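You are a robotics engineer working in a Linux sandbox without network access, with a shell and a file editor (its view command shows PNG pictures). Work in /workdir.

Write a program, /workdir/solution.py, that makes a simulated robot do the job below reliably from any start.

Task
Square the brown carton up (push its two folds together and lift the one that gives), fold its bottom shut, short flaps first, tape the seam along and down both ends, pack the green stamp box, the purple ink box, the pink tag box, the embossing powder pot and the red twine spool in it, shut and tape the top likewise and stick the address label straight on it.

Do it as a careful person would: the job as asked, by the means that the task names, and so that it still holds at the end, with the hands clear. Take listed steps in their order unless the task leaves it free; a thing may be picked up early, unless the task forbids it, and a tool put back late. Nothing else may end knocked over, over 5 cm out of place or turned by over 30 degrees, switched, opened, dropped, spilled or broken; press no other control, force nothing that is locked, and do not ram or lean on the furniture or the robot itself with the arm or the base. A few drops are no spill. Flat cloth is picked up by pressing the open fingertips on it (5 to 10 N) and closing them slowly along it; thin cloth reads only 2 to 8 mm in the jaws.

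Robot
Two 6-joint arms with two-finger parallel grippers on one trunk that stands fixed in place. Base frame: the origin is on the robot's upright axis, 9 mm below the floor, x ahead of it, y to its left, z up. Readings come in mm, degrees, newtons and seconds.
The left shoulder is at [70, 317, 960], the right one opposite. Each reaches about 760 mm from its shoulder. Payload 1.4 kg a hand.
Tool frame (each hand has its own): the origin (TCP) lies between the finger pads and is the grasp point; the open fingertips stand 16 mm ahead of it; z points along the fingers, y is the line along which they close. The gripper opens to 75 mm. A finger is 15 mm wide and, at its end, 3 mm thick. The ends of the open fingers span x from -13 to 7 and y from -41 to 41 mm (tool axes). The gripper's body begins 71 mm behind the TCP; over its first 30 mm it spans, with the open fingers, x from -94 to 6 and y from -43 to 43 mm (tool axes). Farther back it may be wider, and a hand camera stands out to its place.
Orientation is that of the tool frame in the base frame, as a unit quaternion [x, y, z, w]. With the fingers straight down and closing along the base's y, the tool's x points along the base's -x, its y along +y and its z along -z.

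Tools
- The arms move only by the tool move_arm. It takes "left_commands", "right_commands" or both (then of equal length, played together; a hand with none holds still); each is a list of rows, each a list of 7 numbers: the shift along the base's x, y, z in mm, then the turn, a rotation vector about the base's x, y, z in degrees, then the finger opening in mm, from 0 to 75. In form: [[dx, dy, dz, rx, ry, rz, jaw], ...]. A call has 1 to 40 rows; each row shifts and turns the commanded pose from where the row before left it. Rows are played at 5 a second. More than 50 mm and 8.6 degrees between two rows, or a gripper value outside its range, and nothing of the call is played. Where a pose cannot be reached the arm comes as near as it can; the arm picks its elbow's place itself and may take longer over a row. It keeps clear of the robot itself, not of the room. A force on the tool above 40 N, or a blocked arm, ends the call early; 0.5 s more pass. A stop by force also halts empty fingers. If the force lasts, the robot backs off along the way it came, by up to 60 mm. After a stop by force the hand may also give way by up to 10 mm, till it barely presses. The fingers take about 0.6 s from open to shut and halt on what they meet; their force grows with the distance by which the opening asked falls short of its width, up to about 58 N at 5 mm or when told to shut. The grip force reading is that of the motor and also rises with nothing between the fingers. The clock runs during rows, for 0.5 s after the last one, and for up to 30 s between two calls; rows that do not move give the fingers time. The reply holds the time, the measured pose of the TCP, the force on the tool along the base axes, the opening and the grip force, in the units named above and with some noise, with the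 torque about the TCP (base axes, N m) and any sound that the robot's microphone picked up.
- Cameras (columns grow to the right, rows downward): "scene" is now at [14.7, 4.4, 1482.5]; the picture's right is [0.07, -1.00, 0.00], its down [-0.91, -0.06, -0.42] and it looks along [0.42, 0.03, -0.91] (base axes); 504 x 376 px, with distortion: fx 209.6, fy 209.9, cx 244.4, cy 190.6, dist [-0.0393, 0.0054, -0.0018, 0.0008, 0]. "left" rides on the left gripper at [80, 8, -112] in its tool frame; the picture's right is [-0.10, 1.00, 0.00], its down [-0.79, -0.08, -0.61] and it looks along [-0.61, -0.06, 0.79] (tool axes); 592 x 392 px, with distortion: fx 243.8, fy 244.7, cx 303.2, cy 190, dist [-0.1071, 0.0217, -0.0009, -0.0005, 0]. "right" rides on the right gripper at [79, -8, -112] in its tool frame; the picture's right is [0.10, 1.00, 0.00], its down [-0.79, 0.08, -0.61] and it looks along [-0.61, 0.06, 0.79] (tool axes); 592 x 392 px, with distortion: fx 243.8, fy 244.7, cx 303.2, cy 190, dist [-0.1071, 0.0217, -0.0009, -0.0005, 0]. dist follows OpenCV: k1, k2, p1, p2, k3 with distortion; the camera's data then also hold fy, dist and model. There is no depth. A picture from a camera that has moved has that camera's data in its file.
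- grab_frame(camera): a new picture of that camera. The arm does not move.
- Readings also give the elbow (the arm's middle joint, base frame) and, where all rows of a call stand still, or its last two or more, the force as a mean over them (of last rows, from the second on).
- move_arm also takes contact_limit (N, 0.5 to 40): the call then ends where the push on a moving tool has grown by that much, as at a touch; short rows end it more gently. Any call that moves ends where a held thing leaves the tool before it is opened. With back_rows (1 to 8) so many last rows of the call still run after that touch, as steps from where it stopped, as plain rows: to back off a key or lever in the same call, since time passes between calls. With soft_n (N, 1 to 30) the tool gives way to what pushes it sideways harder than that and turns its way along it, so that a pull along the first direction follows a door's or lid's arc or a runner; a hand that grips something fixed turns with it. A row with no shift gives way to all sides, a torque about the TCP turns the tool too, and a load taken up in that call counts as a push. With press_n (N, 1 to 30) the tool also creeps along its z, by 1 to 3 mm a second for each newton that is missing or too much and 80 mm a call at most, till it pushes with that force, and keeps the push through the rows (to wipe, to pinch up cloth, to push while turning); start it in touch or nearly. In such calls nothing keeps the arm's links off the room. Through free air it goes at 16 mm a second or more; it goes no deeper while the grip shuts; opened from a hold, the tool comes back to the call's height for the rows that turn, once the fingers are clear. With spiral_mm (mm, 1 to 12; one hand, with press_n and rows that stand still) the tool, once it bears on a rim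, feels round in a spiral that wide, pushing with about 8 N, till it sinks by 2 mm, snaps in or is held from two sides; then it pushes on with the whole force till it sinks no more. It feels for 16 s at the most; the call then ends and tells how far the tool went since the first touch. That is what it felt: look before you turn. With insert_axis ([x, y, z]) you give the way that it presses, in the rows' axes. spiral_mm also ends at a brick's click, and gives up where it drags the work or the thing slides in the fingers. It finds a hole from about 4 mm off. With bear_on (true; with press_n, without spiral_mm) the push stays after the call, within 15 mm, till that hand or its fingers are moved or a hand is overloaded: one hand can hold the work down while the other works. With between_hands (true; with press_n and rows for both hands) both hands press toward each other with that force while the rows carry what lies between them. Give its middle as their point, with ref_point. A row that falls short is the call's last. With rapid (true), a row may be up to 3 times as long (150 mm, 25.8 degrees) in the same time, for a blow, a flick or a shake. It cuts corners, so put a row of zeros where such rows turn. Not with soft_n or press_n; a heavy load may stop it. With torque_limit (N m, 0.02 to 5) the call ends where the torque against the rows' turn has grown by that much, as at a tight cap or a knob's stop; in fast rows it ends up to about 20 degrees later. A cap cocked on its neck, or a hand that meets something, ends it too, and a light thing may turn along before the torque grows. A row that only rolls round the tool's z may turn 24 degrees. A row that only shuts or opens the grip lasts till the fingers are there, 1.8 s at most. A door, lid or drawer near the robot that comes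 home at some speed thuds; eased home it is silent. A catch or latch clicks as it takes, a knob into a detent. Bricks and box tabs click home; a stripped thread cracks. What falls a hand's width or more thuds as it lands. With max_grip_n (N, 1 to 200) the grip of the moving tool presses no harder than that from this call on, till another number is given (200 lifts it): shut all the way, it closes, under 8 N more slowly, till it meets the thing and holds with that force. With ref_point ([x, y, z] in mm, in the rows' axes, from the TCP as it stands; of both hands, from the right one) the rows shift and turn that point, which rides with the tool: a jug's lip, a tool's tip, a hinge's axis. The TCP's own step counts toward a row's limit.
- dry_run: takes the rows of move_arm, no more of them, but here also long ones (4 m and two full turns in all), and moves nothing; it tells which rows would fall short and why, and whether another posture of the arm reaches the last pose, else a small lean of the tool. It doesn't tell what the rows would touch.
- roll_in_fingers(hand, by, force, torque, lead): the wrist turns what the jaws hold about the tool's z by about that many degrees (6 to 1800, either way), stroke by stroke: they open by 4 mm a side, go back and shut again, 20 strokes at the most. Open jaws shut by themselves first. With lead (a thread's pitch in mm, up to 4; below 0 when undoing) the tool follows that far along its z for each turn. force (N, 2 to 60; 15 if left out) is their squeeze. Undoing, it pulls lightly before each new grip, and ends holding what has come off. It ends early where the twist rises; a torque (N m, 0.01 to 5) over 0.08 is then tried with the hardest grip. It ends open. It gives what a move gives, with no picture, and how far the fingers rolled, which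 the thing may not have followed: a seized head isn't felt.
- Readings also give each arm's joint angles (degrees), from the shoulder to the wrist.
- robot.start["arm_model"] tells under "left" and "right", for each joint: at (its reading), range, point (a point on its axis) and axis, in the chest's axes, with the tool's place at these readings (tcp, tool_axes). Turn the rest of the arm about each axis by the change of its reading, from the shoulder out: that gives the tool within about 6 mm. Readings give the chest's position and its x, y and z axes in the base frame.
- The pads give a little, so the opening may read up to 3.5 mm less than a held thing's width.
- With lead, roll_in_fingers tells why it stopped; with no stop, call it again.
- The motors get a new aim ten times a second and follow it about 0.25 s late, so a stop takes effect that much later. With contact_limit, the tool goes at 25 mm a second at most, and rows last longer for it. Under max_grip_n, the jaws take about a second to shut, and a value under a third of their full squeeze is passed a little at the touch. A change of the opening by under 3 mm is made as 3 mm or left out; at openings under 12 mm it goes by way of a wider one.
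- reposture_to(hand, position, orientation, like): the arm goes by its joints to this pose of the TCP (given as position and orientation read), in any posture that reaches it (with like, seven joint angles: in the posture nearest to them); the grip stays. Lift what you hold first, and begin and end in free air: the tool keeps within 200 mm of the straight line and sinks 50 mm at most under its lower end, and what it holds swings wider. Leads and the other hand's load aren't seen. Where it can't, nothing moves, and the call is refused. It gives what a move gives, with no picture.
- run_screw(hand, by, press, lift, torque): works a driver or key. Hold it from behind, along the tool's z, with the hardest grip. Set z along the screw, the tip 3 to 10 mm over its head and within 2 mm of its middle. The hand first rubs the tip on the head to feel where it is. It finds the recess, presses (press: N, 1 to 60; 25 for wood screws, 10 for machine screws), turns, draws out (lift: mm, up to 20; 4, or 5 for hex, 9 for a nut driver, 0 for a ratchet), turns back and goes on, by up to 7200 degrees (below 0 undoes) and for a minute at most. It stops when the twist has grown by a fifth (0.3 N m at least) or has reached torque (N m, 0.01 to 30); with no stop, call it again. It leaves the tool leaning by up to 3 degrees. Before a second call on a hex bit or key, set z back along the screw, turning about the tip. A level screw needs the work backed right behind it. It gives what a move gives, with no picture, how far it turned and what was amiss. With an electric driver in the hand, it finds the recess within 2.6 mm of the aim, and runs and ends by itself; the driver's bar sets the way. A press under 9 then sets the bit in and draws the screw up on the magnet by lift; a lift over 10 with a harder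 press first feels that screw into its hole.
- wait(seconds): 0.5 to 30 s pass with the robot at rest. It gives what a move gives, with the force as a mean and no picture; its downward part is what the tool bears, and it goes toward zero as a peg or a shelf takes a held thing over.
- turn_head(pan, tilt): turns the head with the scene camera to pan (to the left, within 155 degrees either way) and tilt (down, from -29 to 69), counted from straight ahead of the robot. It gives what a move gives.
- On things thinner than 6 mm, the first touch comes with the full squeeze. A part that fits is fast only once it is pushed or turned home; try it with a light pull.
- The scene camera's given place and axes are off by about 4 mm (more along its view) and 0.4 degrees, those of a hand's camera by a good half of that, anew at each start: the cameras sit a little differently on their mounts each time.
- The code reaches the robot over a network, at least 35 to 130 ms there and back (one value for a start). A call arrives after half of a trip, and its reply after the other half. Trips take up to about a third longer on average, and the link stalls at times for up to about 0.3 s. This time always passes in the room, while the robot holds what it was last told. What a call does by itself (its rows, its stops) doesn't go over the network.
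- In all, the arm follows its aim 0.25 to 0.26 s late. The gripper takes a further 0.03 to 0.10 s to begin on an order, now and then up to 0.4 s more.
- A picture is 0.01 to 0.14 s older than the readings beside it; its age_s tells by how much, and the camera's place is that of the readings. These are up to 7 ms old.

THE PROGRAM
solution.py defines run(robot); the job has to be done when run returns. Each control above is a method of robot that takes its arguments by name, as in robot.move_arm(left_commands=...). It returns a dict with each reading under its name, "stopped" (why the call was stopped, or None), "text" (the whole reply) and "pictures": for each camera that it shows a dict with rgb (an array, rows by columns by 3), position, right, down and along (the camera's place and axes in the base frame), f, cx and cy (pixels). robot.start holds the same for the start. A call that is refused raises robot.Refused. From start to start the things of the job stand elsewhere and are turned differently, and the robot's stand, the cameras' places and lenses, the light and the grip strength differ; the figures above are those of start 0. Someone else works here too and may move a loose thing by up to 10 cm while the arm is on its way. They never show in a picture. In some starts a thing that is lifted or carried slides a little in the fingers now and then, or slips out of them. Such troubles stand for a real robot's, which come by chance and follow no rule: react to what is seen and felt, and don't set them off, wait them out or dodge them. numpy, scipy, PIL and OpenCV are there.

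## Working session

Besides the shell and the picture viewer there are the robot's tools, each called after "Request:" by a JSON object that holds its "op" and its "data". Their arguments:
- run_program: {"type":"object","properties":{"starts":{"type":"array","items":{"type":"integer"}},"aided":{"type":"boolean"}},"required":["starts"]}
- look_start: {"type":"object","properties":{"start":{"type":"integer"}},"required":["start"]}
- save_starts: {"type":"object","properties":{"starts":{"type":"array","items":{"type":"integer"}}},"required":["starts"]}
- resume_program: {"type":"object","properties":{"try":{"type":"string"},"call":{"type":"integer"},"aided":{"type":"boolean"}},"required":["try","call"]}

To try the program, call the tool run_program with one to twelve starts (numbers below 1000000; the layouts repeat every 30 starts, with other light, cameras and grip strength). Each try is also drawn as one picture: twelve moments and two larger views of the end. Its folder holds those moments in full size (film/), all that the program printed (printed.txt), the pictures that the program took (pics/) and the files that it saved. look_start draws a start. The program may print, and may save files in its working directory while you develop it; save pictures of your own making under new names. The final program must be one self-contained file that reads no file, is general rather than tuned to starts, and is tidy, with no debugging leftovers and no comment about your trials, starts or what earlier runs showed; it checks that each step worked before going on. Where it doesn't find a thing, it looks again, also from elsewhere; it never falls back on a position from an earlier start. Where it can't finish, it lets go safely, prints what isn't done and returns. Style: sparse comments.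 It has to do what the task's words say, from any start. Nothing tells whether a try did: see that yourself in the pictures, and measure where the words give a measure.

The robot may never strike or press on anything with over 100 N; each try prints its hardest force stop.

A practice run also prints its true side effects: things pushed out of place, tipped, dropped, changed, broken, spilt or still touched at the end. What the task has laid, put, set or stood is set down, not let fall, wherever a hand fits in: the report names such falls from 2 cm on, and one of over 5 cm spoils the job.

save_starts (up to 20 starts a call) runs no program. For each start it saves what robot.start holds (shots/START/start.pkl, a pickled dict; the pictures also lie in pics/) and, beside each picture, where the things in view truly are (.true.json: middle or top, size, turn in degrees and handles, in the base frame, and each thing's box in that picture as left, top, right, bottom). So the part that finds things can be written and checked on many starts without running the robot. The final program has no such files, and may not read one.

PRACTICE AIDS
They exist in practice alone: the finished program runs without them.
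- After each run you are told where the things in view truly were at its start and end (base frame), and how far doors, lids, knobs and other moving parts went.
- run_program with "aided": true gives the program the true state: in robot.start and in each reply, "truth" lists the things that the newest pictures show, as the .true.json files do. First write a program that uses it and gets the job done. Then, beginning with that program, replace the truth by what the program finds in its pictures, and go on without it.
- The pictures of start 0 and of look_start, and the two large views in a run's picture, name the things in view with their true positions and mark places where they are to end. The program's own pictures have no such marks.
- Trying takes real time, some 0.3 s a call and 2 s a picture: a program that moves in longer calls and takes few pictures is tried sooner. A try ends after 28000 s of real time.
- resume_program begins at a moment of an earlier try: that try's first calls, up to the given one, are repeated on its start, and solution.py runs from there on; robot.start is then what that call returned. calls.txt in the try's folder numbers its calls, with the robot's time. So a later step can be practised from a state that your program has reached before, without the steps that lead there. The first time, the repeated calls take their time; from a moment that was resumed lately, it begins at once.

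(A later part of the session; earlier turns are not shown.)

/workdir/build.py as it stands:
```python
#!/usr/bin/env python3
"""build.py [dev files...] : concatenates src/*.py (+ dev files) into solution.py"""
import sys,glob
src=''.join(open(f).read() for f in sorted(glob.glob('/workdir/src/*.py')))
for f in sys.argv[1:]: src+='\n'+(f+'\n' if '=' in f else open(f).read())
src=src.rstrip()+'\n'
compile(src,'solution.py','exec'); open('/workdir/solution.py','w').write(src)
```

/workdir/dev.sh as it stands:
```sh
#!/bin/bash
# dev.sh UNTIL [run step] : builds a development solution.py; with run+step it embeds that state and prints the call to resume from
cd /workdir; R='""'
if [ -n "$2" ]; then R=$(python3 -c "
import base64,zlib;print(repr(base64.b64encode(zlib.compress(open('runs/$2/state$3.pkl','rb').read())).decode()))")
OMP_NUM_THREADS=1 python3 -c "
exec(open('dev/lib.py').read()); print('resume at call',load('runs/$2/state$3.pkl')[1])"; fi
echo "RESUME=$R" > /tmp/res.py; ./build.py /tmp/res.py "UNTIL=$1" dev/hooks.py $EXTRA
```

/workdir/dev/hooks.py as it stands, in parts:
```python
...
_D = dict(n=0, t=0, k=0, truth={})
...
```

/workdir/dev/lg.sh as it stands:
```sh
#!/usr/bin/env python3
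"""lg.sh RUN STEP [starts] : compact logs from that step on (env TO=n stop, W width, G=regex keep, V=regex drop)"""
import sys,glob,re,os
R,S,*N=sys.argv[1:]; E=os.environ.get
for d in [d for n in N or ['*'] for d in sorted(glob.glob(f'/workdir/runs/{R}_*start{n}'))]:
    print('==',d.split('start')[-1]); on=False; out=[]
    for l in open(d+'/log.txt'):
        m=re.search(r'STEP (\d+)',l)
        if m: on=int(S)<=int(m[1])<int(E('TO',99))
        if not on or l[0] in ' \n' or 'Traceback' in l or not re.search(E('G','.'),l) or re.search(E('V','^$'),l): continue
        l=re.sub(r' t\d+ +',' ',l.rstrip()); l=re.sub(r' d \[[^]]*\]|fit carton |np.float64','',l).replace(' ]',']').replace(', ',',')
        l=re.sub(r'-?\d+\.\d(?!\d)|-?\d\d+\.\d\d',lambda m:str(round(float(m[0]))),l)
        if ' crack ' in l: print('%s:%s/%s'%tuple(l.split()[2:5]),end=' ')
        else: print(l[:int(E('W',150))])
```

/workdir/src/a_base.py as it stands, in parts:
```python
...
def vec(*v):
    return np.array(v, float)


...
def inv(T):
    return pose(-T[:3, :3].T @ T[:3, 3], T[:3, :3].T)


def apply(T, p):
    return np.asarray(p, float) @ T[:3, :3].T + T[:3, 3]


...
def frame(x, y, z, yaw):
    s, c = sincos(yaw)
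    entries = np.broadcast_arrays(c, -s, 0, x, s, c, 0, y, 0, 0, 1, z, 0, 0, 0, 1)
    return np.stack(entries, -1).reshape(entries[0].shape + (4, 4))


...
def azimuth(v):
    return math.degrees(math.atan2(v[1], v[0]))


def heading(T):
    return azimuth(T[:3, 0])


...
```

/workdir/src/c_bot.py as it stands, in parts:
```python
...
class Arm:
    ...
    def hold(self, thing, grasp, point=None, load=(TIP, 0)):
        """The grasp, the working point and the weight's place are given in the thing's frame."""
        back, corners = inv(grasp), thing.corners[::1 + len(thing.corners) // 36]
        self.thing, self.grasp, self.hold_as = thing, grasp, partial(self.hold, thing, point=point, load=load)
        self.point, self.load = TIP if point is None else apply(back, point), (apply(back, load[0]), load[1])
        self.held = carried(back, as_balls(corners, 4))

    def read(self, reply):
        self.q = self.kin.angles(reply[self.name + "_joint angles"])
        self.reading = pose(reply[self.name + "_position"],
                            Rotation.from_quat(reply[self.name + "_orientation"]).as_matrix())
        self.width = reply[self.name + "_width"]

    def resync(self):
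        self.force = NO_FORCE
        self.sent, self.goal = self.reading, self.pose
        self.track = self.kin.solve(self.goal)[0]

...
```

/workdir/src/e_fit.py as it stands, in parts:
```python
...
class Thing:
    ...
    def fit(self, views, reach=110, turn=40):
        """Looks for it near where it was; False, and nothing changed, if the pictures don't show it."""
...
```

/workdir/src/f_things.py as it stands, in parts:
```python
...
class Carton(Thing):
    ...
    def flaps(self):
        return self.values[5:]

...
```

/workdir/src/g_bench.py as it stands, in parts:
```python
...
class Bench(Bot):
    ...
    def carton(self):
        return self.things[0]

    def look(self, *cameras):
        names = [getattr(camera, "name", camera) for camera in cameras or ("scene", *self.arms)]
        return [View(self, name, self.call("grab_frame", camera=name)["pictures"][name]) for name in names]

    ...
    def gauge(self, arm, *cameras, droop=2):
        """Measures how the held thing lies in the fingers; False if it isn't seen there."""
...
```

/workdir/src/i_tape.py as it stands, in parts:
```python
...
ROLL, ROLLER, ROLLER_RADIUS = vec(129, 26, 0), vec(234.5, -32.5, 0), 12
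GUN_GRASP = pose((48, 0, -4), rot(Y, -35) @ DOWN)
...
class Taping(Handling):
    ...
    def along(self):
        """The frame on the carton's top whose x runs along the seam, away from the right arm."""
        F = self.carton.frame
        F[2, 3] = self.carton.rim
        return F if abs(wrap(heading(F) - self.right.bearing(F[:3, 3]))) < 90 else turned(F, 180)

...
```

View /workdir/v/m.png

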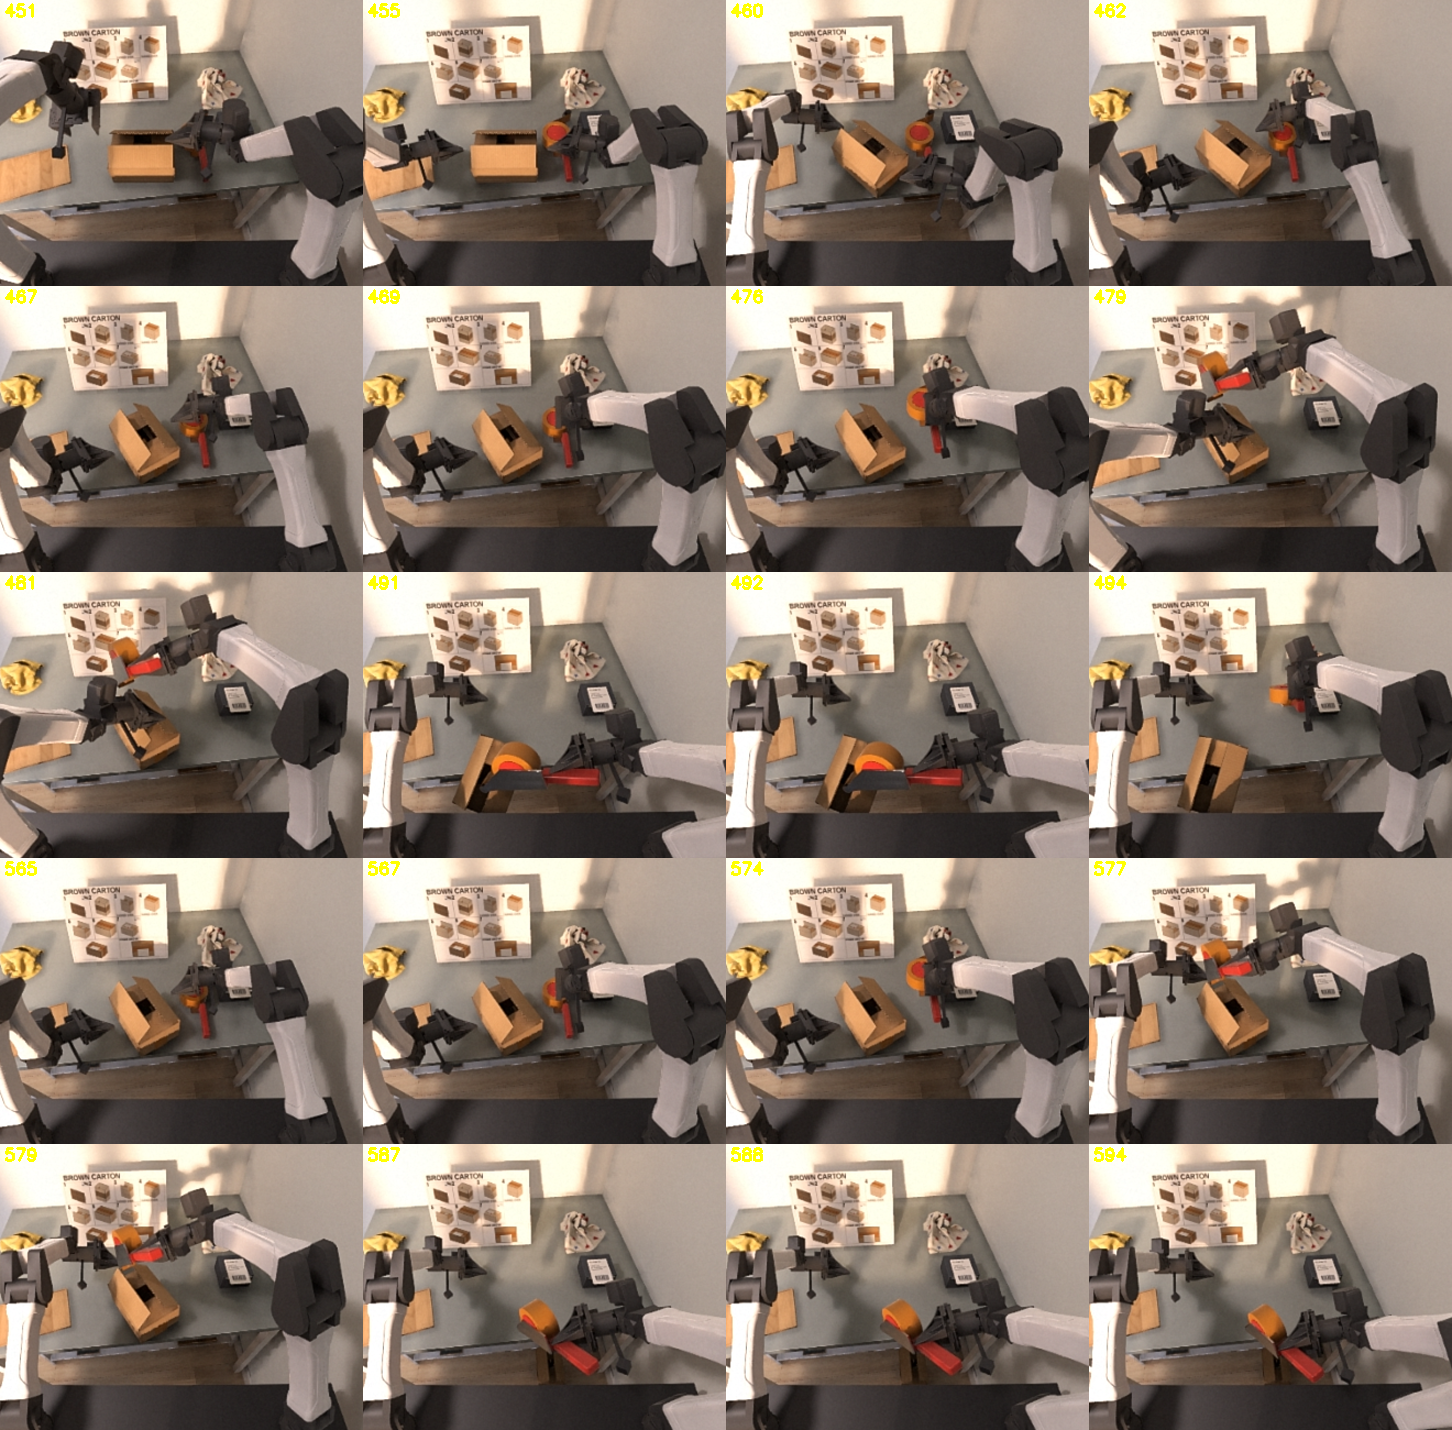

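View /workdir/v/a.png

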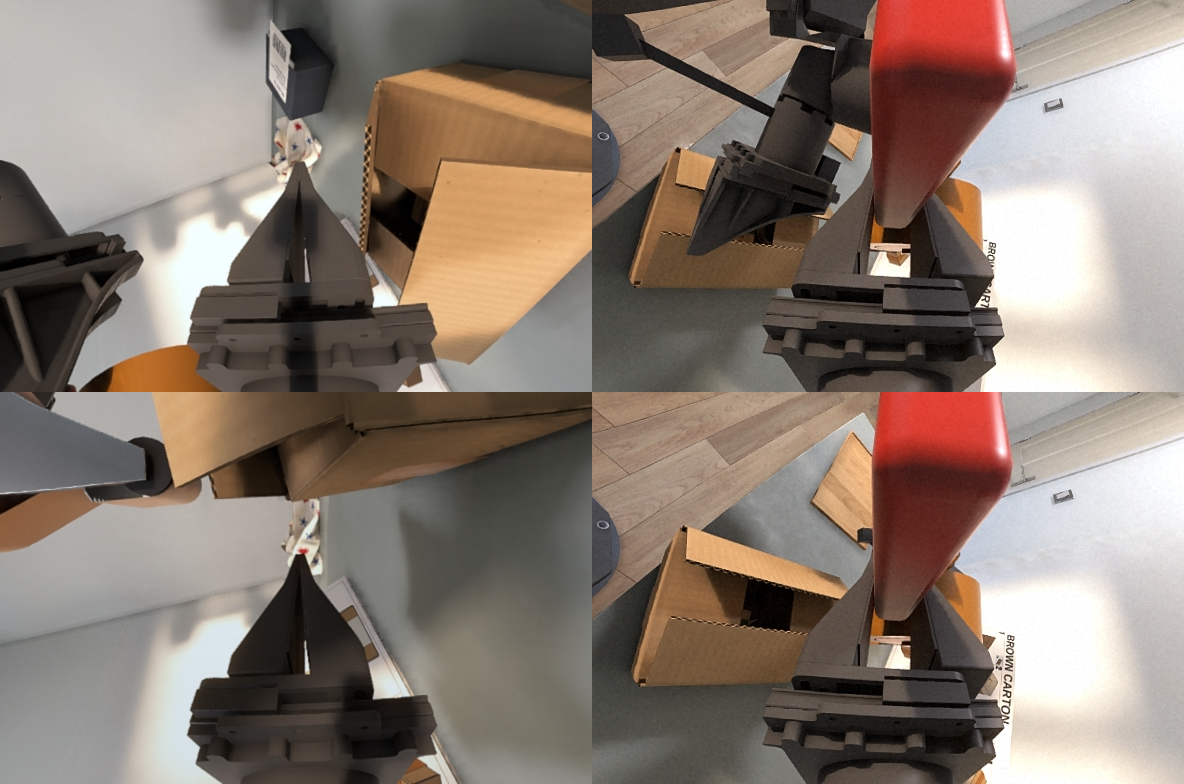

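```bash
cd /workdir && ./dev.sh 9; grep -h -E " (holder|tack|end) " runs/085_start1{37,38,40,43}/log.txt | cut -c1-90 | sed -E 's/ t[0-9]+ +/ /' | paste - - - - | head -20
```

```text
123 holder [-30 -3.2 -9 ]	166 holder [-73.2 -33.5 6.8]	169 tack [80.7 -5.6 8.7] rip, rip	171 end [-93.6 -6 9.5]
232 tack [-72.9 -4.6 9 ] rip, ripsnaprip, rip	233 end [-97.1 -2.1 9.1]	435 holder [-29.6 -0.2 -10.3]	478 holder [-74.4 -36.2 7.9]
481 tack [77.8 -5.7 5.9] rip, ripsnaprip	483 end [-97.4 -1.6 6.1]	544 tack [-76.4 -5.6 6.3] rip, rip, rip, snap, ripsnap	545 end [-99.9 -0.9 6.1]
113 holder [-30 -0 -12.6]	190 holder [-76.5 -32.8 5.7]	193 tack [76.3 -7.6 9.6] rip	195 end [-97.5 -1.9 11.1]
256 tack [-75 -4.1 10.4] rip, ripsnaprip, rip	257 end [-96.9 -4.1 10.6]	458 holder [-27.3 3.7 -12.5]	501 holder [-78.5 -36.3 8.3]
504 tack [76.3 -3.3 9 ] rip, ripsnaprip	506 end [-100.9 -2.3 9.2]	567 tack [-72.1 -1.7 12.5] rip, rip, rip, snap, ripsnaprip, rip	568 end [-96.2 -1.5 11.7]
113 holder [-30.6 -0.4 -10.6]	156 holder [-75.5 -32.4 6.3]	159 tack [79 -6.6 10.5] rip	161 end [-96.9 -5.2 11.4]
222 tack [-73.9 -4.5 10.5] rip, ripsnaprip, rip	223 end [-96.6 -3.8 11.1]	417 holder [-31.1 0.4 -9.5]	460 holder [-73.2 -28.3 7.2]
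463 tack [67.2 -2.7 8 ] rip, ripsnaprip, rip	465 end [-95.7 -2.4 9.5]	526 tack [-77.3 -4.1 8.7] rip, rip, rip, snap, ripsnaprip, rip	527 end [-98.5 -2.7 9.7]
133 holder [-29.4 -0.7 -9.1]	176 holder [-74.3 -33.2 7.6]	179 tack [74.1 -7.8 9.8] rip, rip	181 end [-94.1 -5.8 11.6]
242 tack [-71.3 -5.8 10.3] rip, ripsnaprip, rip	243 end [-93.7 -2.9 11.3]	430 holder [-31.7 8.9 -13.3]	473 holder [-76.5 -28.2 8.3]
476 tack [68.7 -5.2 7.5] rip, ripsnaprip, rip	478 end [-97.8 -3.7 9.3]	541 tack [-75.2 -7.8 7.9] rip, rip, rip, snap, ripsnaprip, rip	542 end [-97.3 -6.6 8.8]
```

Request:
{"op": "run_program", "data": {"starts": [156,157], "aided": true}}

```text
start 156: the program ran to its end; ended at 1053 s after 572 calls; force stops 0; side effects: none; picture: runs/088_start156/film.png
truly, at the start (base frame, mm): green stamp box middle [484.0, 424.0, 753.0], turned -162.0 degrees; brown carton inside top [472.0, 220.0, 810.0], turned -86.0 degrees; purple ink box middle [457.0, 507.0, 751.0], turned -162.0 degrees; pink tag box middle [428.0, 593.0, 749.0], turned -162.0 degrees; embossing powder pot middle [393.0, 438.0, 757.0], turned -162.0 degrees; red twine spool middle [363.0, 528.0, 758.0], turned -162.0 degrees; address label middle [579.0, -264.0, 807.0], turned -85.0 degrees; brown carton back bottom flap middle [438.0, 67.0, 743.0], turned to 0.0 degrees (shut 90.0, open 0.0); brown carton right bottom flap middle [444.0, 38.0, 736.0], turned to -0.0 degrees (shut 90.0, open 0.0); brown carton back wall middle [527.0, 74.0, 743.0], turned to 178.0 degrees (shut 90.0, open 0.0); brown carton front bottom flap middle [428.0, 217.0, 734.0], turned to 0.0 degrees (shut 90.0, open 0.0); brown carton left bottom flap middle [430.0, 247.0, 740.0], turned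 to 0.0 degrees (shut 90.0, open 0.0); order goods board middle [421.0, 500.0, 737.0], turned -162.0 degrees; red tape gun middle [535.0, -114.0, 761.0], turned 1.0 degrees; brown carton left wall middle [514.0, 253.0, 740.0], turned to 2.0 degrees (shut 90.0, open 0.0); brown carton back top flap middle [615.0, 80.0, 743.0], turned to 0.0 degrees (shut 90.0, open 0.0)
truly, at the end (base frame, mm): brown carton middle [497.0, 16.0, 784.0], turned -145.0 degrees; address label middle [465.0, 50.0, 837.0], turned -55.0 degrees; brown carton back top flap middle [431.0, 111.0, 835.0], turned to 90.1 degrees (shut 90.0, open 0.0)
truly, parts that move: brown carton back bottom flap turns from 90 (shut) to 0 (open) degrees: 0 at the start, -1.5 to 90.5 on the way, 89.9 at the end; brown carton right bottom flap turns from 90 (shut) to 0 (open) degrees: -0 at the start, -0 to 97.2 on the way, 89.7 at the end; brown carton back wall turns from 90 (shut) to 0 (open) degrees: 178 at the start, 45 to 178 on the way, 90.3 at the end; brown carton front bottom flap turns from 90 (shut) to 0 (open) degrees: 0 at the start, -1.3 to 90.3 on the way, 90 at the end; brown carton left bottom flap turns from 90 (shut) to 0 (open) degrees: 0 at the start, 0 to 97.2 on the way, 89.7 at the end; brown carton left wall turns from 90 (shut) to 0 (open) degrees: 2 at the start, 2 to 135 on the way, 89.7 at the end; brown carton back top flap turns from 90 (shut) to 0 (open) degrees: 0 at the start, 0 to 90.7 on the way, 90.1 at the end; brown carton left top flap turns from 90 (shut) to 0 (open) degrees: 0 at the start, -94.5 to 95.5 on the way, 89.8 at the end
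reached 10 572 1052.3

start 157: the program ran to its end; ended at 1228 s after 667 calls; force stops 0; side effects: none; picture: runs/088_start157/film.png
truly, at the start (base frame, mm): brown carton middle [467.0, 240.0, 749.0], turned 30.0 degrees; green stamp box middle [468.0, 586.0, 768.0], turned -88.0 degrees; brown carton inside top [489.0, 201.0, 825.0], turned 30.0 degrees; purple ink box middle [380.0, 582.0, 766.0], turned -88.0 degrees; pink tag box middle [290.0, 578.0, 764.0], turned -88.0 degrees; embossing powder pot middle [430.0, 502.0, 772.0], turned -88.0 degrees; red twine spool middle [335.0, 498.0, 773.0], turned -88.0 degrees; address label middle [579.0, -161.0, 822.0], turned -79.0 degrees; order goods board middle [378.0, 546.0, 752.0], turned -88.0 degrees; brown carton left bottom flap middle [483.0, 151.0, 755.0], turned to 0.0 degrees (shut 90.0, open 0.0); brown carton left wall middle [440.0, 225.0, 755.0], turned to 2.0 degrees (shut 90.0, open 0.0); brown carton front bottom flap middle [511.0, 163.0, 749.0], turned to 0.0 degrees (shut 90.0, open 0.0); brown carton left top flap middle [398.0, 298.0, 755.0], turned to 0.0 degrees (shut 90.0, open 0.0); red tape gun middle [560.0, -16.0, 776.0], turned 17.0 degrees; brown carton front top flap middle [422.0, 317.0, 749.0], turned to 0.0 degrees (shut 90.0, open 0.0); label feeder middle [604.0, -156.0, 784.0], turned -79.0 degrees
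truly, at the end (base frame, mm): brown carton middle [491.0, 100.0, 800.0], turned -138.0 degrees; address label middle [458.0, 129.0, 852.0], turned -47.0 degrees; brown carton right top flap middle [389.0, 111.0, 847.0], turned to 89.8 degrees (shut 90.0, open 0.0); brown carton back top flap middle [414.0, 186.0, 850.0], turned to 89.9 degrees (shut 90.0, open 0.0); brown carton front top flap middle [466.0, 128.0, 850.0], turned to 90.1 degrees (shut 90.0, open 0.0)
truly, parts that move: brown carton left bottom flap turns from 90 (shut) to 0 (open) degrees: 0 at the start, 0 to 97 on the way, 89.7 at the end; brown carton left wall turns from 90 (shut) to 0 (open) degrees: 2 at the start, 2 to 110 on the way, 89.8 at the end; brown carton front bottom flap turns from 90 (shut) to 0 (open) degrees: 0 at the start, -0.9 to 90.3 on the way, 89.8 at the end; brown carton left top flap turns from 90 (shut) to 0 (open) degrees: 0 at the start, -96.1 to 94.7 on the way, 89.8 at the end; brown carton front top flap turns from 90 (shut) to 0 (open) degrees: 0 at the start, -19.1 to 90.3 on the way, 90.1 at the end; brown carton back wall turns from 90 (shut) to 0 (open) degrees: 178 at the start, 45 to 178 on the way, 90.2 at the end; brown carton back top flap turns from 90 (shut) to 0 (open) degrees: 0 at the start, -12.7 to 90.6 on the way, 89.9 at the end; brown carton back bottom flap turns from 90 (shut) to 0 (open) degrees: 0 at the start, -1.5 to 90.5 on the way, 89.8 at the end
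reached 10 667 1227.4
```

```bash
cd /workdir; awk '$2>855 && $2<895' runs/087_start156/calls.txt | tr '\n' ';'; echo; cat dev/x6.py dev/x7.py; G='holder|tack|end |gauge|STEP' TO=9 dev/lg.sh 088 8 156 | head -12
```

```text
452 855.8 s move_arm;453 858.0 s move_arm;454 858.0 s grab_frame;455 858.1 s grab_frame;456 863.2 s move_arm;457 863.3 s grab_frame;458 863.4 s grab_frame;459 864.0 s grab_frame;460 864.0 s grab_frame;461 866.9 s move_arm;462 868.5 s move_arm;463 869.2 s move_arm;464 872.6 s move_arm;465 875.6 s move_arm;466 880.8 s move_arm;467 883.5 s move_arm;468 887.5 s move_arm;469 887.5 s grab_frame;470 887.9 s grab_frame;471 893.6 s move_arm;472 893.6 s grab_frame;473 893.7 s grab_frame;
_clamp = Handling.clamp
def clamp(self, half, path_of, *a):
    Handling.clamp = _clamp; path_of()
    for arm in self.arms: arm.read(self.robot.start); arm.resync()
Handling.clamp = clamp
_su = Handling.stand_up
def stand_up(self):
    Handling.stand_up = _su
    for arm in self.arms: arm.read(self.robot.start); arm.resync()
    self.find(self.carton); _su(self)
Handling.stand_up = stand_up
== 156
423 STEP 8 tape its top
447 gauge 0.66 [0 -2 1 1 0 1]
452 gauge 0.50 [0 0 -1 -1 0 0]
453 holder [-74 -35 6]
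456 tack [67 -4 9] rip,ripsnaprip,rip
458 end [-100 -2 10]
462 gauge 0.60 [2 0 0 0 0 0]
474 gauge 0.66 [-3 0 -1 2 -1 0]
511 gauge 0.65 [-2 -2 -2 0 -1 0]
516 gauge 0.57 [4 0 1 0 1 2]
519 tack [-78 -4 8] rip,rip,rip,snap,ripsnaprip,rip
```

```bash
cd /workdir && cat > dev/probe.py <<'E'
def run(robot):
    s = robot.start
    print({k: s[k] for k in ('left_position', 'right_position', 'heard', 'stopped') if k in s})
    T = {}
    for c in 'scene', 'left', 'right':
        for t in robot.grab_frame(camera=c).get('truth') or []: T[t['name']] = t
    print([(n[6:], t.get('now'), t.get('centre')) for n, t in T.items() if 'top flap' in n or 'gun' in n or n == 'brown carton'])
E
cp dev/probe.py solution.py
```

```text
(no output)
```

Request:
{"op": "resume_program", "data": {"try": "087_start156", "call": 464, "aided": true}}

```text
start 156: the program ran to its end; ended at 873 s after 3 calls; force stops 0; side effects: carton back top is still touched; tape gun is still touched; picture: runs/089_start156/film.png
truly, at the start (base frame, mm): green stamp box middle [484.0, 424.0, 753.0], turned -162.0 degrees; brown carton inside top [472.0, 220.0, 810.0], turned -86.0 degrees; purple ink box middle [457.0, 507.0, 751.0], turned -162.0 degrees; pink tag box middle [428.0, 593.0, 749.0], turned -162.0 degrees; embossing powder pot middle [393.0, 438.0, 757.0], turned -162.0 degrees; red twine spool middle [363.0, 528.0, 758.0], turned -162.0 degrees; address label middle [579.0, -264.0, 807.0], turned -85.0 degrees; brown carton back bottom flap middle [438.0, 67.0, 743.0], turned to 0.0 degrees (shut 90.0, open 0.0); brown carton right bottom flap middle [444.0, 38.0, 736.0], turned to -0.0 degrees (shut 90.0, open 0.0); brown carton back wall middle [527.0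, 74.0, 743.0], turned to 178.0 degrees (shut 90.0, open 0.0); brown carton front bottom flap middle [428.0, 217.0, 734.0], turned to 0.0 degrees (shut 90.0, open 0.0); brown carton left bottom flap middle [430.0, 247.0, 740.0], turned to 0.0 degrees (shut 90.0, open 0.0); order goods board middle [421.0, 500.0, 737.0], turned -162.0 degrees; red tape gun middle [535.0, -114.0, 761.0], turned 1.0 degrees; brown carton left wall middle [514.0, 253.0, 740.0], turned to 2.0 degrees (shut 90.0, open 0.0); brown carton back top flap middle [615.0, 80.0, 743.0], turned to 0.0 degrees (shut 90.0, open 0.0)
truly, at the end (base frame, mm): brown carton middle [414.0, 146.0, 784.0], turned 30.0 degrees; address label middle [579.0, -264.0, 807.0], turned -85.0 degrees; brown carton left top flap middle [394.0, 46.0, 831.0], turned to 90.0 degrees (shut 90.0, open 0.0); brown carton left wall middle [361.0, 26.0, 784.0], turned to 89.7 degrees (shut 90.0, open 0.0); red tape gun middle [459.0, 86.0, 977.0], turned 38.0 degrees; brown carton back top flap middle [473.0, 47.0, 835.0], turned to 90.3 degrees (shut 90.0, open 0.0); brown carton front top flap middle [434.0, 113.0, 835.0], turned to 90.1 degrees (shut 90.0, open 0.0); brown carton back wall middle [492.0, 14.0, 784.0], turned to 90.3 degrees (shut 90.0, open 0.0); brown carton front bottom flap middle [434.0, 113.0, 734.0], turned to 90.0 degrees (shut 90.0, open 0.0); label feeder middle [605.0, -262.0, 769.0], turned -85.0 degrees
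truly, parts that move: brown carton back bottom flap turns from 90 (shut) to 0 (open) degrees: 0 at the start, -0.9 to 90.5 on the way, 90 at the end; brown carton right bottom flap turns from 90 (shut) to 0 (open) degrees: -0 at the start, -0 to 99.3 on the way, 89.7 at the end; brown carton back wall turns from 90 (shut) to 0 (open) degrees: 178 at the start, 45 to 178 on the way, 90.3 at the end; brown carton front bottom flap turns from 90 (shut) to 0 (open) degrees: 0 at the start, -0.6 to 90.3 on the way, 90 at the end; brown carton left bottom flap turns from 90 (shut) to 0 (open) degrees: 0 at the start, 0 to 98.8 on the way, 89.7 at the end; brown carton left wall turns from 90 (shut) to 0 (open) degrees: 2 at the start, 2 to 135 on the way, 89.7 at the end; brown carton back top flap turns from 90 (shut) to 0 (open) degrees: 0 at the start, -12.6 to 90.7 on the way, 90.3 at the end; brown carton left top flap turns from 90 (shut) to 0 (open) degrees: 0 at the start, -95.7 to 96.7 on the way, 90 at the end
{'left_position': [399.5, 18.8, 847.1], 'right_position': [421.7, 65.1, 989.8], 'stopped': None}
[('carton left top flap', 90.0, [394.0, 46.0, 831.0]), ('pe gun', None, [459.0, 86.0, 977.0]), ('carton back top flap', 90.3, [473.0, 47.0, 835.0]), ('carton front top flap', 90.1, [434.0, 113.0, 835.0]), ('carton', None, [414.0, 146.0, 784.0])]
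```

```bash
cd /workdir && python3 -c "
import cv2,numpy as np,glob
fs=sorted(glob.glob('runs/089_start156/pics/*.png'))[-3:]
ims=[cv2.imread(f) for f in fs]
ims[0]=cv2.resize(ims[0][130:280,160:360],(523,392),interpolation=cv2.INTER_CUBIC)
cv2.imwrite('v/a.png',np.hstack(ims))"; grep -n -E "tack|holder" runs/088_start156/log.txt | cut -c1-120
```

```text
32:113 t179   holder [-29.5 0.6 -7.6]
49:156 t261   holder [-73.5 -33.2 6.5]
51:159 t267   tack [78 -9.3 9.4] rip
80:222 t387   tack [-73.3 -3.3 11.6] rip, ripsnaprip, rip
155:410 t751   holder [-28.4 1.7 -9.4]
172:453 t833   holder [-73.8 -34.6 6.2]
174:456 t839   tack [67.3 -4.3 8.6] rip, ripsnaprip, rip
203:519 t958   tack [-78.5 -4 7.5] rip, rip, rip, snap, ripsnaprip, rip
```

View /workdir/v/a.png

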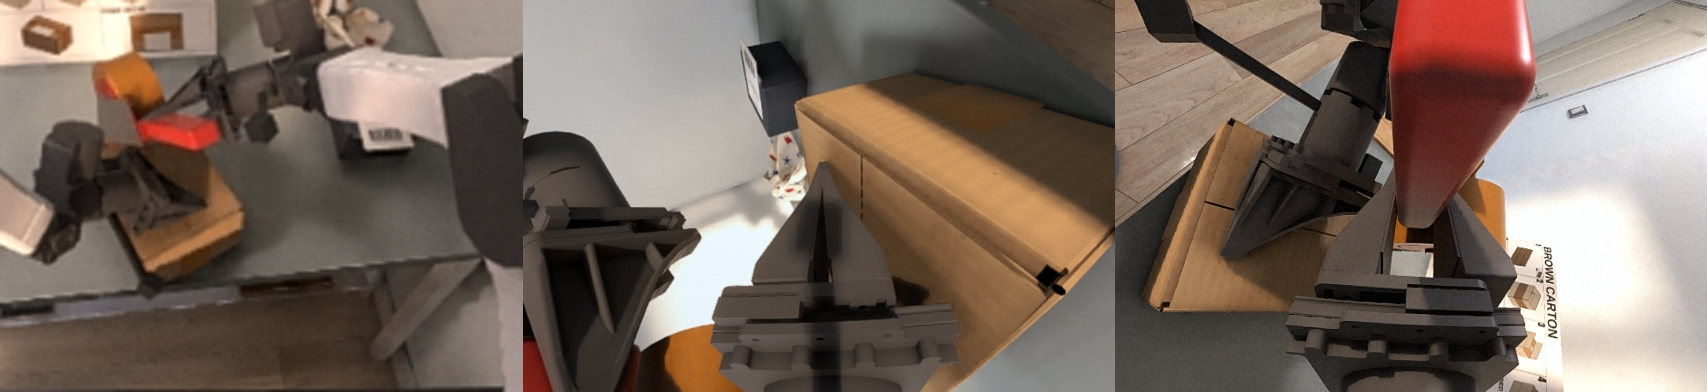

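```bash
cd /workdir && cat > dev/x9.py <<'E'
def _tape(self):
    s = self.robot.start
    print(s['text'][-600:])
    left, right = self.arms
    right.hold(self.gun, GUN_GRASP, ROLLER, (vec(105, 10, 0), 4))
    for arm in self.arms: arm.read(s); arm.resync()
    right.force, left.force = -11 * Z, -8 * Z
    self.look(); T = _D['truth']
    print(T['red tape gun'])
    a, b = vec(*T['brown carton']['centre']), vec(*T['brown carton back wall']['centre'])
    F = frame(*((a + b) / 2)[:2], 836, azimuth(a - b) - 90)
    print('model tip', apply(inv(F), right.tip), 'handle', apply(inv(F), (right.pose @ inv(right.grasp))[:3, 3]), 'true handle', [apply(inv(F), h) for h in T['red tape gun'].get('handles', [])])
    self.carton.values[:2] = F[:2, 3]; self.carton.values[3] = heading(F); self.carton.flaps[:] = 90
    self.carton.fit(self.look(), 30, 10); print('fit', apply(inv(F), self.carton.values[:3]), self.carton.values[3] - heading(F))
    self.gauge(right, 'scene', right); print('gauged tip', apply(inv(self.along()), right.tip))
    1 / 0
Taping.tape = _tape
E
EXTRA=dev/x9.py ./dev.sh 9 088_start156 8
```

```text
resume at call 423
```

Request:
{"op": "resume_program", "data": {"try": "087_start156", "call": 464, "aided": true}}

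```text
start 156: the program ran to its end; ended at 874 s after 8 calls; force stops 0; side effects: carton back top is still touched; tape gun is still touched; picture: runs/090_start156/film.png
truly, at the start (base frame, mm): green stamp box middle [484.0, 424.0, 753.0], turned -162.0 degrees; brown carton inside top [472.0, 220.0, 810.0], turned -86.0 degrees; purple ink box middle [457.0, 507.0, 751.0], turned -162.0 degrees; pink tag box middle [428.0, 593.0, 749.0], turned -162.0 degrees; embossing powder pot middle [393.0, 438.0, 757.0], turned -162.0 degrees; red twine spool middle [363.0, 528.0, 758.0], turned -162.0 degrees; address label middle [579.0, -264.0, 807.0], turned -85.0 degrees; brown carton back bottom flap middle [438.0, 67.0, 743.0], turned to 0.0 degrees (shut 90.0, open 0.0); brown carton right bottom flap middle [444.0, 38.0, 736.0], turned to -0.0 degrees (shut 90.0, open 0.0); brown carton back wall middle [527.0, 74.0, 743.0], turned to 178.0 degrees (shut 90.0, open 0.0); brown carton front bottom flap middle [428.0, 217.0, 734.0], turned to 0.0 degrees (shut 90.0, open 0.0); brown carton left bottom flap middle [430.0, 247.0, 740.0], turned to 0.0 degrees (shut 90.0, open 0.0); order goods board middle [421.0, 500.0, 737.0], turned -162.0 degrees; red tape gun middle [535.0, -114.0, 761.0], turned 1.0 degrees; brown carton left wall middle [514.0, 253.0, 740.0], turned to 2.0 degrees (shut 90.0, open 0.0); brown carton back top flap middle [615.0, 80.0, 743.0], turned to 0.0 degrees (shut 90.0, open 0.0)
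truly, at the end (base frame, mm): brown carton middle [414.0, 146.0, 784.0], turned 30.0 degrees; address label middle [579.0, -264.0, 807.0], turned -85.0 degrees; brown carton left top flap middle [394.0, 46.0, 831.0], turned to 90.0 degrees (shut 90.0, open 0.0); brown carton left wall middle [361.0, 26.0, 784.0], turned to 89.7 degrees (shut 90.0, open 0.0); red tape gun middle [459.0, 86.0, 977.0], turned 38.0 degrees; brown carton back top flap middle [473.0, 47.0, 835.0], turned to 90.3 degrees (shut 90.0, open 0.0); brown carton front top flap middle [434.0, 113.0, 835.0], turned to 90.1 degrees (shut 90.0, open 0.0); brown carton back wall middle [492.0, 14.0, 784.0], turned to 90.3 degrees (shut 90.0, open 0.0); brown carton front bottom flap middle [433.0, 113.0, 734.0], turned to 90.0 degrees (shut 90.0, open 0.0); label feeder middle [605.0, -262.0, 769.0], turned -85.0 degrees
truly, parts that move: brown carton back bottom flap turns from 90 (shut) to 0 (open) degrees: 0 at the start, 0 to 0 on the way, 0 at the end; brown carton right bottom flap turns from 90 (shut) to 0 (open) degrees: -0 at the start, -0 to 89.7 on the way, 89.7 at the end; brown carton back wall turns from 90 (shut) to 0 (open) degrees: 178 at the start, 90.3 to 178 on the way, 90.3 at the end; brown carton front bottom flap turns from 90 (shut) to 0 (open) degrees: 0 at the start, 0 to 90 on the way, 90 at the end; brown carton left bottom flap turns from 90 (shut) to 0 (open) degrees: 0 at the start, 0 to 0 on the way, 0 at the end; brown carton left wall turns from 90 (shut) to 0 (open) degrees: 2 at the start, 2 to 89.7 on the way, 89.7 at the end; brown carton back top flap turns from 90 (shut) to 0 (open) degrees: 0 at the start, 0 to 90.3 on the way, 90.3 at the end; brown carton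 left top flap turns from 90 (shut) to 0 (open) degrees: 90 at the start, 90 to 90 on the way, 90 at the end
ce: 0.0
left_joint angles: [24.5, 29.3, 0.0, 138.0, -45.5, 62.0, 72.2]
left_elbow: [196.2, 238.0, 1190.2]
right_position: [421.7, 65.1, 989.8]
right_orientation: [0.222, 0.779, 0.543, -0.221]
right_ft_force: [8.0, 8.7, 4.9]
right_wrist_torque: [0.91, -0.69, 0.02]
right_width: 21.8
right_grasp_force: 59.8
right_joint angles: [26.1, 36.8, 0.0, 91.3, 5.8, 26.7, 87.3]
right_elbow: [219.9, -220.9, 1170.9]
right joints allow a turn about the tool's z of: [20.0, -210.0]
chest position: [0.1, 0.3, 960.1]
chest axes: [[1.0, 0.0, 0.0], [0.0, 1.0, -0.0001], [0.0, 0.0001, 1.0]]
head pan, tilt: [0.0, 55.0]
{'name': 'red tape gun', 'centre': [459.0, 86.0, 977.0], 'size': [307.0, 125.0, 58.0], 'yaw': 38.0, 'tilt': 95, 'foot_top_z': [830.0, 1124.0], 'handles': [[392.0, 35.0, 1023.0]], 'n': 426}
model tip [83.7 19.6 13.4] handle [-74.   -5.8 188.2] true handle [array([-75.4,  -7.7, 187. ])]
fit [  -0.7    3.  -106.2] 0.9052831755934534
gauged tip [86.1 16.8 11. ]
FAILED 8 431 ZeroDivisionError('division by zero')
```

```bash
cd /workdir && sed -i "s/print(s\['text'\]\[-600:\])/print(s['right_ft_force'], s['left_ft_force'], s['right_joint angles'])/; s/right.force, left.force = -11 \* Z, -8 \* Z/left.force = -8 * Z/" dev/x9.py && sed -i "s/    1 \/ 0/    print('left tip', apply(inv(F), left.tip), 'gap', clearance(left.balls(), gun_shape(right.pose @ inv(right.grasp)))); 1 \/ 0/" dev/x9.py && EXTRA=dev/x9.py ./dev.sh 9 088_start156 8
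```

```text
resume at call 423
```

Request:
{"op": "resume_program", "data": {"try": "087_start156", "call": 463, "aided": true}}

```text
start 156: the program ran to its end; ended at 870 s after 8 calls; force stops 0; side effects: carton back top is still touched; tape gun is still touched; carton front top is still touched; picture: runs/091_start156/film.png
truly, at the start (base frame, mm): green stamp box middle [484.0, 424.0, 753.0], turned -162.0 degrees; brown carton inside top [472.0, 220.0, 810.0], turned -86.0 degrees; purple ink box middle [457.0, 507.0, 751.0], turned -162.0 degrees; pink tag box middle [428.0, 593.0, 749.0], turned -162.0 degrees; embossing powder pot middle [393.0, 438.0, 757.0], turned -162.0 degrees; red twine spool middle [363.0, 528.0, 758.0], turned -162.0 degrees; address label middle [579.0, -264.0, 807.0], turned -85.0 degrees; brown carton back bottom flap middle [438.0, 67.0, 743.0], turned to 0.0 degrees (shut 90.0, open 0.0); brown carton right bottom flap middle [444.0, 38.0, 736.0], turned to -0.0 degrees (shut 90.0, open 0.0); brown carton back wall middle [527.0, 74.0, 743.0], turned to 178.0 degrees (shut 90.0, open 0.0); brown carton front bottom flap middle [428.0, 217.0, 734.0], turned to 0.0 degrees (shut 90.0, open 0.0); brown carton left bottom flap middle [430.0, 247.0, 740.0], turned to 0.0 degrees (shut 90.0, open 0.0); order goods board middle [421.0, 500.0, 737.0], turned -162.0 degrees; red tape gun middle [535.0, -114.0, 761.0], turned 1.0 degrees; brown carton left wall middle [514.0, 253.0, 740.0], turned to 2.0 degrees (shut 90.0, open 0.0); brown carton back top flap middle [615.0, 80.0, 743.0], turned to 0.0 degrees (shut 90.0, open 0.0)
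truly, at the end (base frame, mm): brown carton middle [416.0, 148.0, 784.0], turned 32.0 degrees; green stamp box middle [451.0, 88.0, 752.0], turned -149.0 degrees; embossing powder pot middle [507.0, 122.0, 758.0], turned 35.0 degrees; address label middle [579.0, -264.0, 807.0], turned -85.0 degrees; brown carton left top flap middle [398.0, 47.0, 832.0], turned to 89.1 degrees (shut 90.0, open 0.0); red tape gun middle [471.0, 96.0, 1005.0], turned 42.0 degrees; brown carton back top flap middle [477.0, 49.0, 840.0], turned to 81.8 degrees (shut 90.0, open 0.0); brown carton left wall middle [366.0, 26.0, 784.0], turned to 89.7 degrees (shut 90.0, open 0.0); brown carton front top flap middle [436.0, 116.0, 842.0], turned to 78.8 degrees (shut 90.0, open 0.0); brown carton back wall middle [497.0, 17.0, 784.0], turned to 90.3 degrees (shut 90.0, open 0.0); brown carton right top flap middle [515.0, 118.0, 832.0], turned to 89.2 degrees (shut 90.0, open 0.0); brown carton front bottom flap middle [436.0, 115.0, 734.0], turned to 90.0 degrees (shut 90.0, open 0.0); brown carton right bottom flap middle [515.0, 118.0, 737.0], turned to 89.7 degrees (shut 90.0, open 0.0); label feeder middle [605.0, -262.0, 769.0], turned -85.0 degrees
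truly, parts that move: brown carton back bottom flap turns from 90 (shut) to 0 (open) degrees: 0 at the start, -0.9 to 90.5 on the way, 90 at the end; brown carton right bottom flap turns from 90 (shut) to 0 (open) degrees: -0 at the start, -0 to 99.3 on the way, 89.7 at the end; brown carton back wall turns from 90 (shut) to 0 (open) degrees: 178 at the start, 45 to 178 on the way, 90.3 at the end; brown carton front bottom flap turns from 90 (shut) to 0 (open) degrees: 0 at the start, -0.6 to 90.3 on the way, 90 at the end; brown carton left bottom flap turns from 90 (shut) to 0 (open) degrees: 0 at the start, 0 to 98.8 on the way, 89.7 at the end; brown carton left wall turns from 90 (shut) to 0 (open) degrees: 2 at the start, 2 to 135 on the way, 89.7 at the end; brown carton back top flap turns from 90 (shut) to 0 (open) degrees: 0 at the start, -12.6 to 90.7 on the way, 81.8 at the end; brown carton left top flap turns from 90 (shut) to 0 (open) degrees: 0 at the start, -95.7 to 96.7 on the way, 89.1 at the end
[-5.5, -0.6, -4.1] [0.7, -2.4, 8.9] [26.1, 40.5, 0.0, 78.2, 16.9, 23.3, 86.0]
{'name': 'red tape gun', 'centre': [471.0, 96.0, 1005.0], 'size': [307.0, 125.0, 58.0], 'yaw': 42.0, 'tilt': 97, 'foot_top_z': [856.0, 1155.0], 'handles': [[409.0, 42.0, 1053.0]], 'n': 426}
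model tip [93.9 24.4 38. ] handle [-58.7  -7.9 216.2] true handle [array([-61.7,  -9.5, 217. ])]
fit [   1.     2.4 -106.7] 0.1543527153548041
gauged tip [93.3 20.5 34.2]
left tip [-74.7 -37.4   7.9] gap 18.453899452276225
FAILED 8 431 ZeroDivisionError('division by zero')
```

```bash
cd /workdir && cat dev/lib.py | head -40; cat runs/087_start156/pics/482_right.json | head -c 600; ls runs/08[58]_*/g*.pkl runs/07[36]_*/g*.pkl | wc -l
```

```text
import glob,pickle,json,sys,os,time
for _f in sorted(glob.glob('/workdir/src/*.py')): exec(compile(open(_f).read(),_f,'exec'))
np.set_printoptions(precision=1,suppress=True,linewidth=220)
def start_of(n): return pickle.load(open(f'/workdir/shots/{n%30}/start.pkl','rb'))
def truth_of(n): return {t['name']:t for c in ('scene','left','right') for t in json.load(open(f'/workdir/shots/{n%30}/pics/000_{c}.true.json'))['things']}
class _R: pass
def load047(n,sel=None):
    start,data=pickle.load(open(f'/workdir/runs/047_start{n}/cal.pkl','rb'))
    r=_R(); r.start=dict(start,pictures=start_of(n)['pictures']); bot=Bot(r); views=[]; truth={}
    for i,d in enumerate(data):
        k=(i-3)//2
        for t in d['truth']: truth[t['name']]=t
        if sel is not None and 0<=k<20 and k not in sel: continue
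        for a in bot.arms: a.__dict__.update(d['arms'][a.name])
        v=View(bot,d['cam'],d['pic']); v.k=k; v.truth={t['name']:t for t in d['truth']}; views.append(v)
    return bot,views,truth
S047=[1,3,7,8,12,16,22,25]
def cal047(n):
    bot,views,truth=load047(n); fn=f'/workdir/dev/cache/e{n}.pkl'
    if not os.path.exists(fn):
        global sightings
        _s=sightings; sightings=lambda v: pickle.load(open(f'/workdir/dev/cache/s{n}.pkl','rb'))
        pickle.dump(calibrate(bot,views),open(fn,'wb')); sightings=_s
    r=pickle.load(open(fn,'rb')); apply_errors(bot,views,r[0]); bot.marks=r[3]
    return bot,views,truth
def crop(v,p,r,size=300,im=None):
    c=v.project(vec(*p)); h=r*v.K[0,0]/norm(vec(*p)-v.eye)*1.15; s=size/2/h
    M=np.array([[s,0,size/2-s*c[0]],[0,s,size/2-s*c[1]]])
    return cv2.warpAffine(np.ascontiguousarray(v.rgb[...,::-1]) if im is None else im,M,(size,size),flags=cv2.INTER_CUBIC),M
def mont(ims,cols,fn='/workdir/v/m.png'):
    ims=list(ims)+[0*ims[0]]*(-len(ims)%cols)
    cv2.imwrite(fn,np.vstack([np.hstack(ims[i:i+cols]) for i in range(0,len(ims),cols)]))
def overlay(v,solids,p,r,size=450):
    im,M=crop(v,p,r,size); o=Outline(v,solids,4)
    if len(o.points):
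      for u,i,s in zip(v.project(o.points)@M[:,:2].T+M[:,2],o.inner,o.support()):
        cv2.circle(im,tuple((u*16).astype(int)),16,(255,255,0) if i else (0,255,0) if s>.3 else (0,0,255),-1,cv2.LINE_AA,4)
    return im
def oldview(f,bot=[]):
    if not bot: r=_R(); r.start=start_of(9); bot.append(Bot(r))
{"position": [373.2, -21.5, 1187.6], "right": [0.5017, 0.3687, 0.7825], "down": [0.7313, -0.664, -0.1561], "along": [0.4621, 0.6505, -0.6027], "f": 243.8, "cx": 303.2, "cy": 190.0, "fy": 244.7, "dist": [-0.1071, 0.0217, -0.0009, -0.0005, 0], "model": "radial", "age_s": 0.028}513
```

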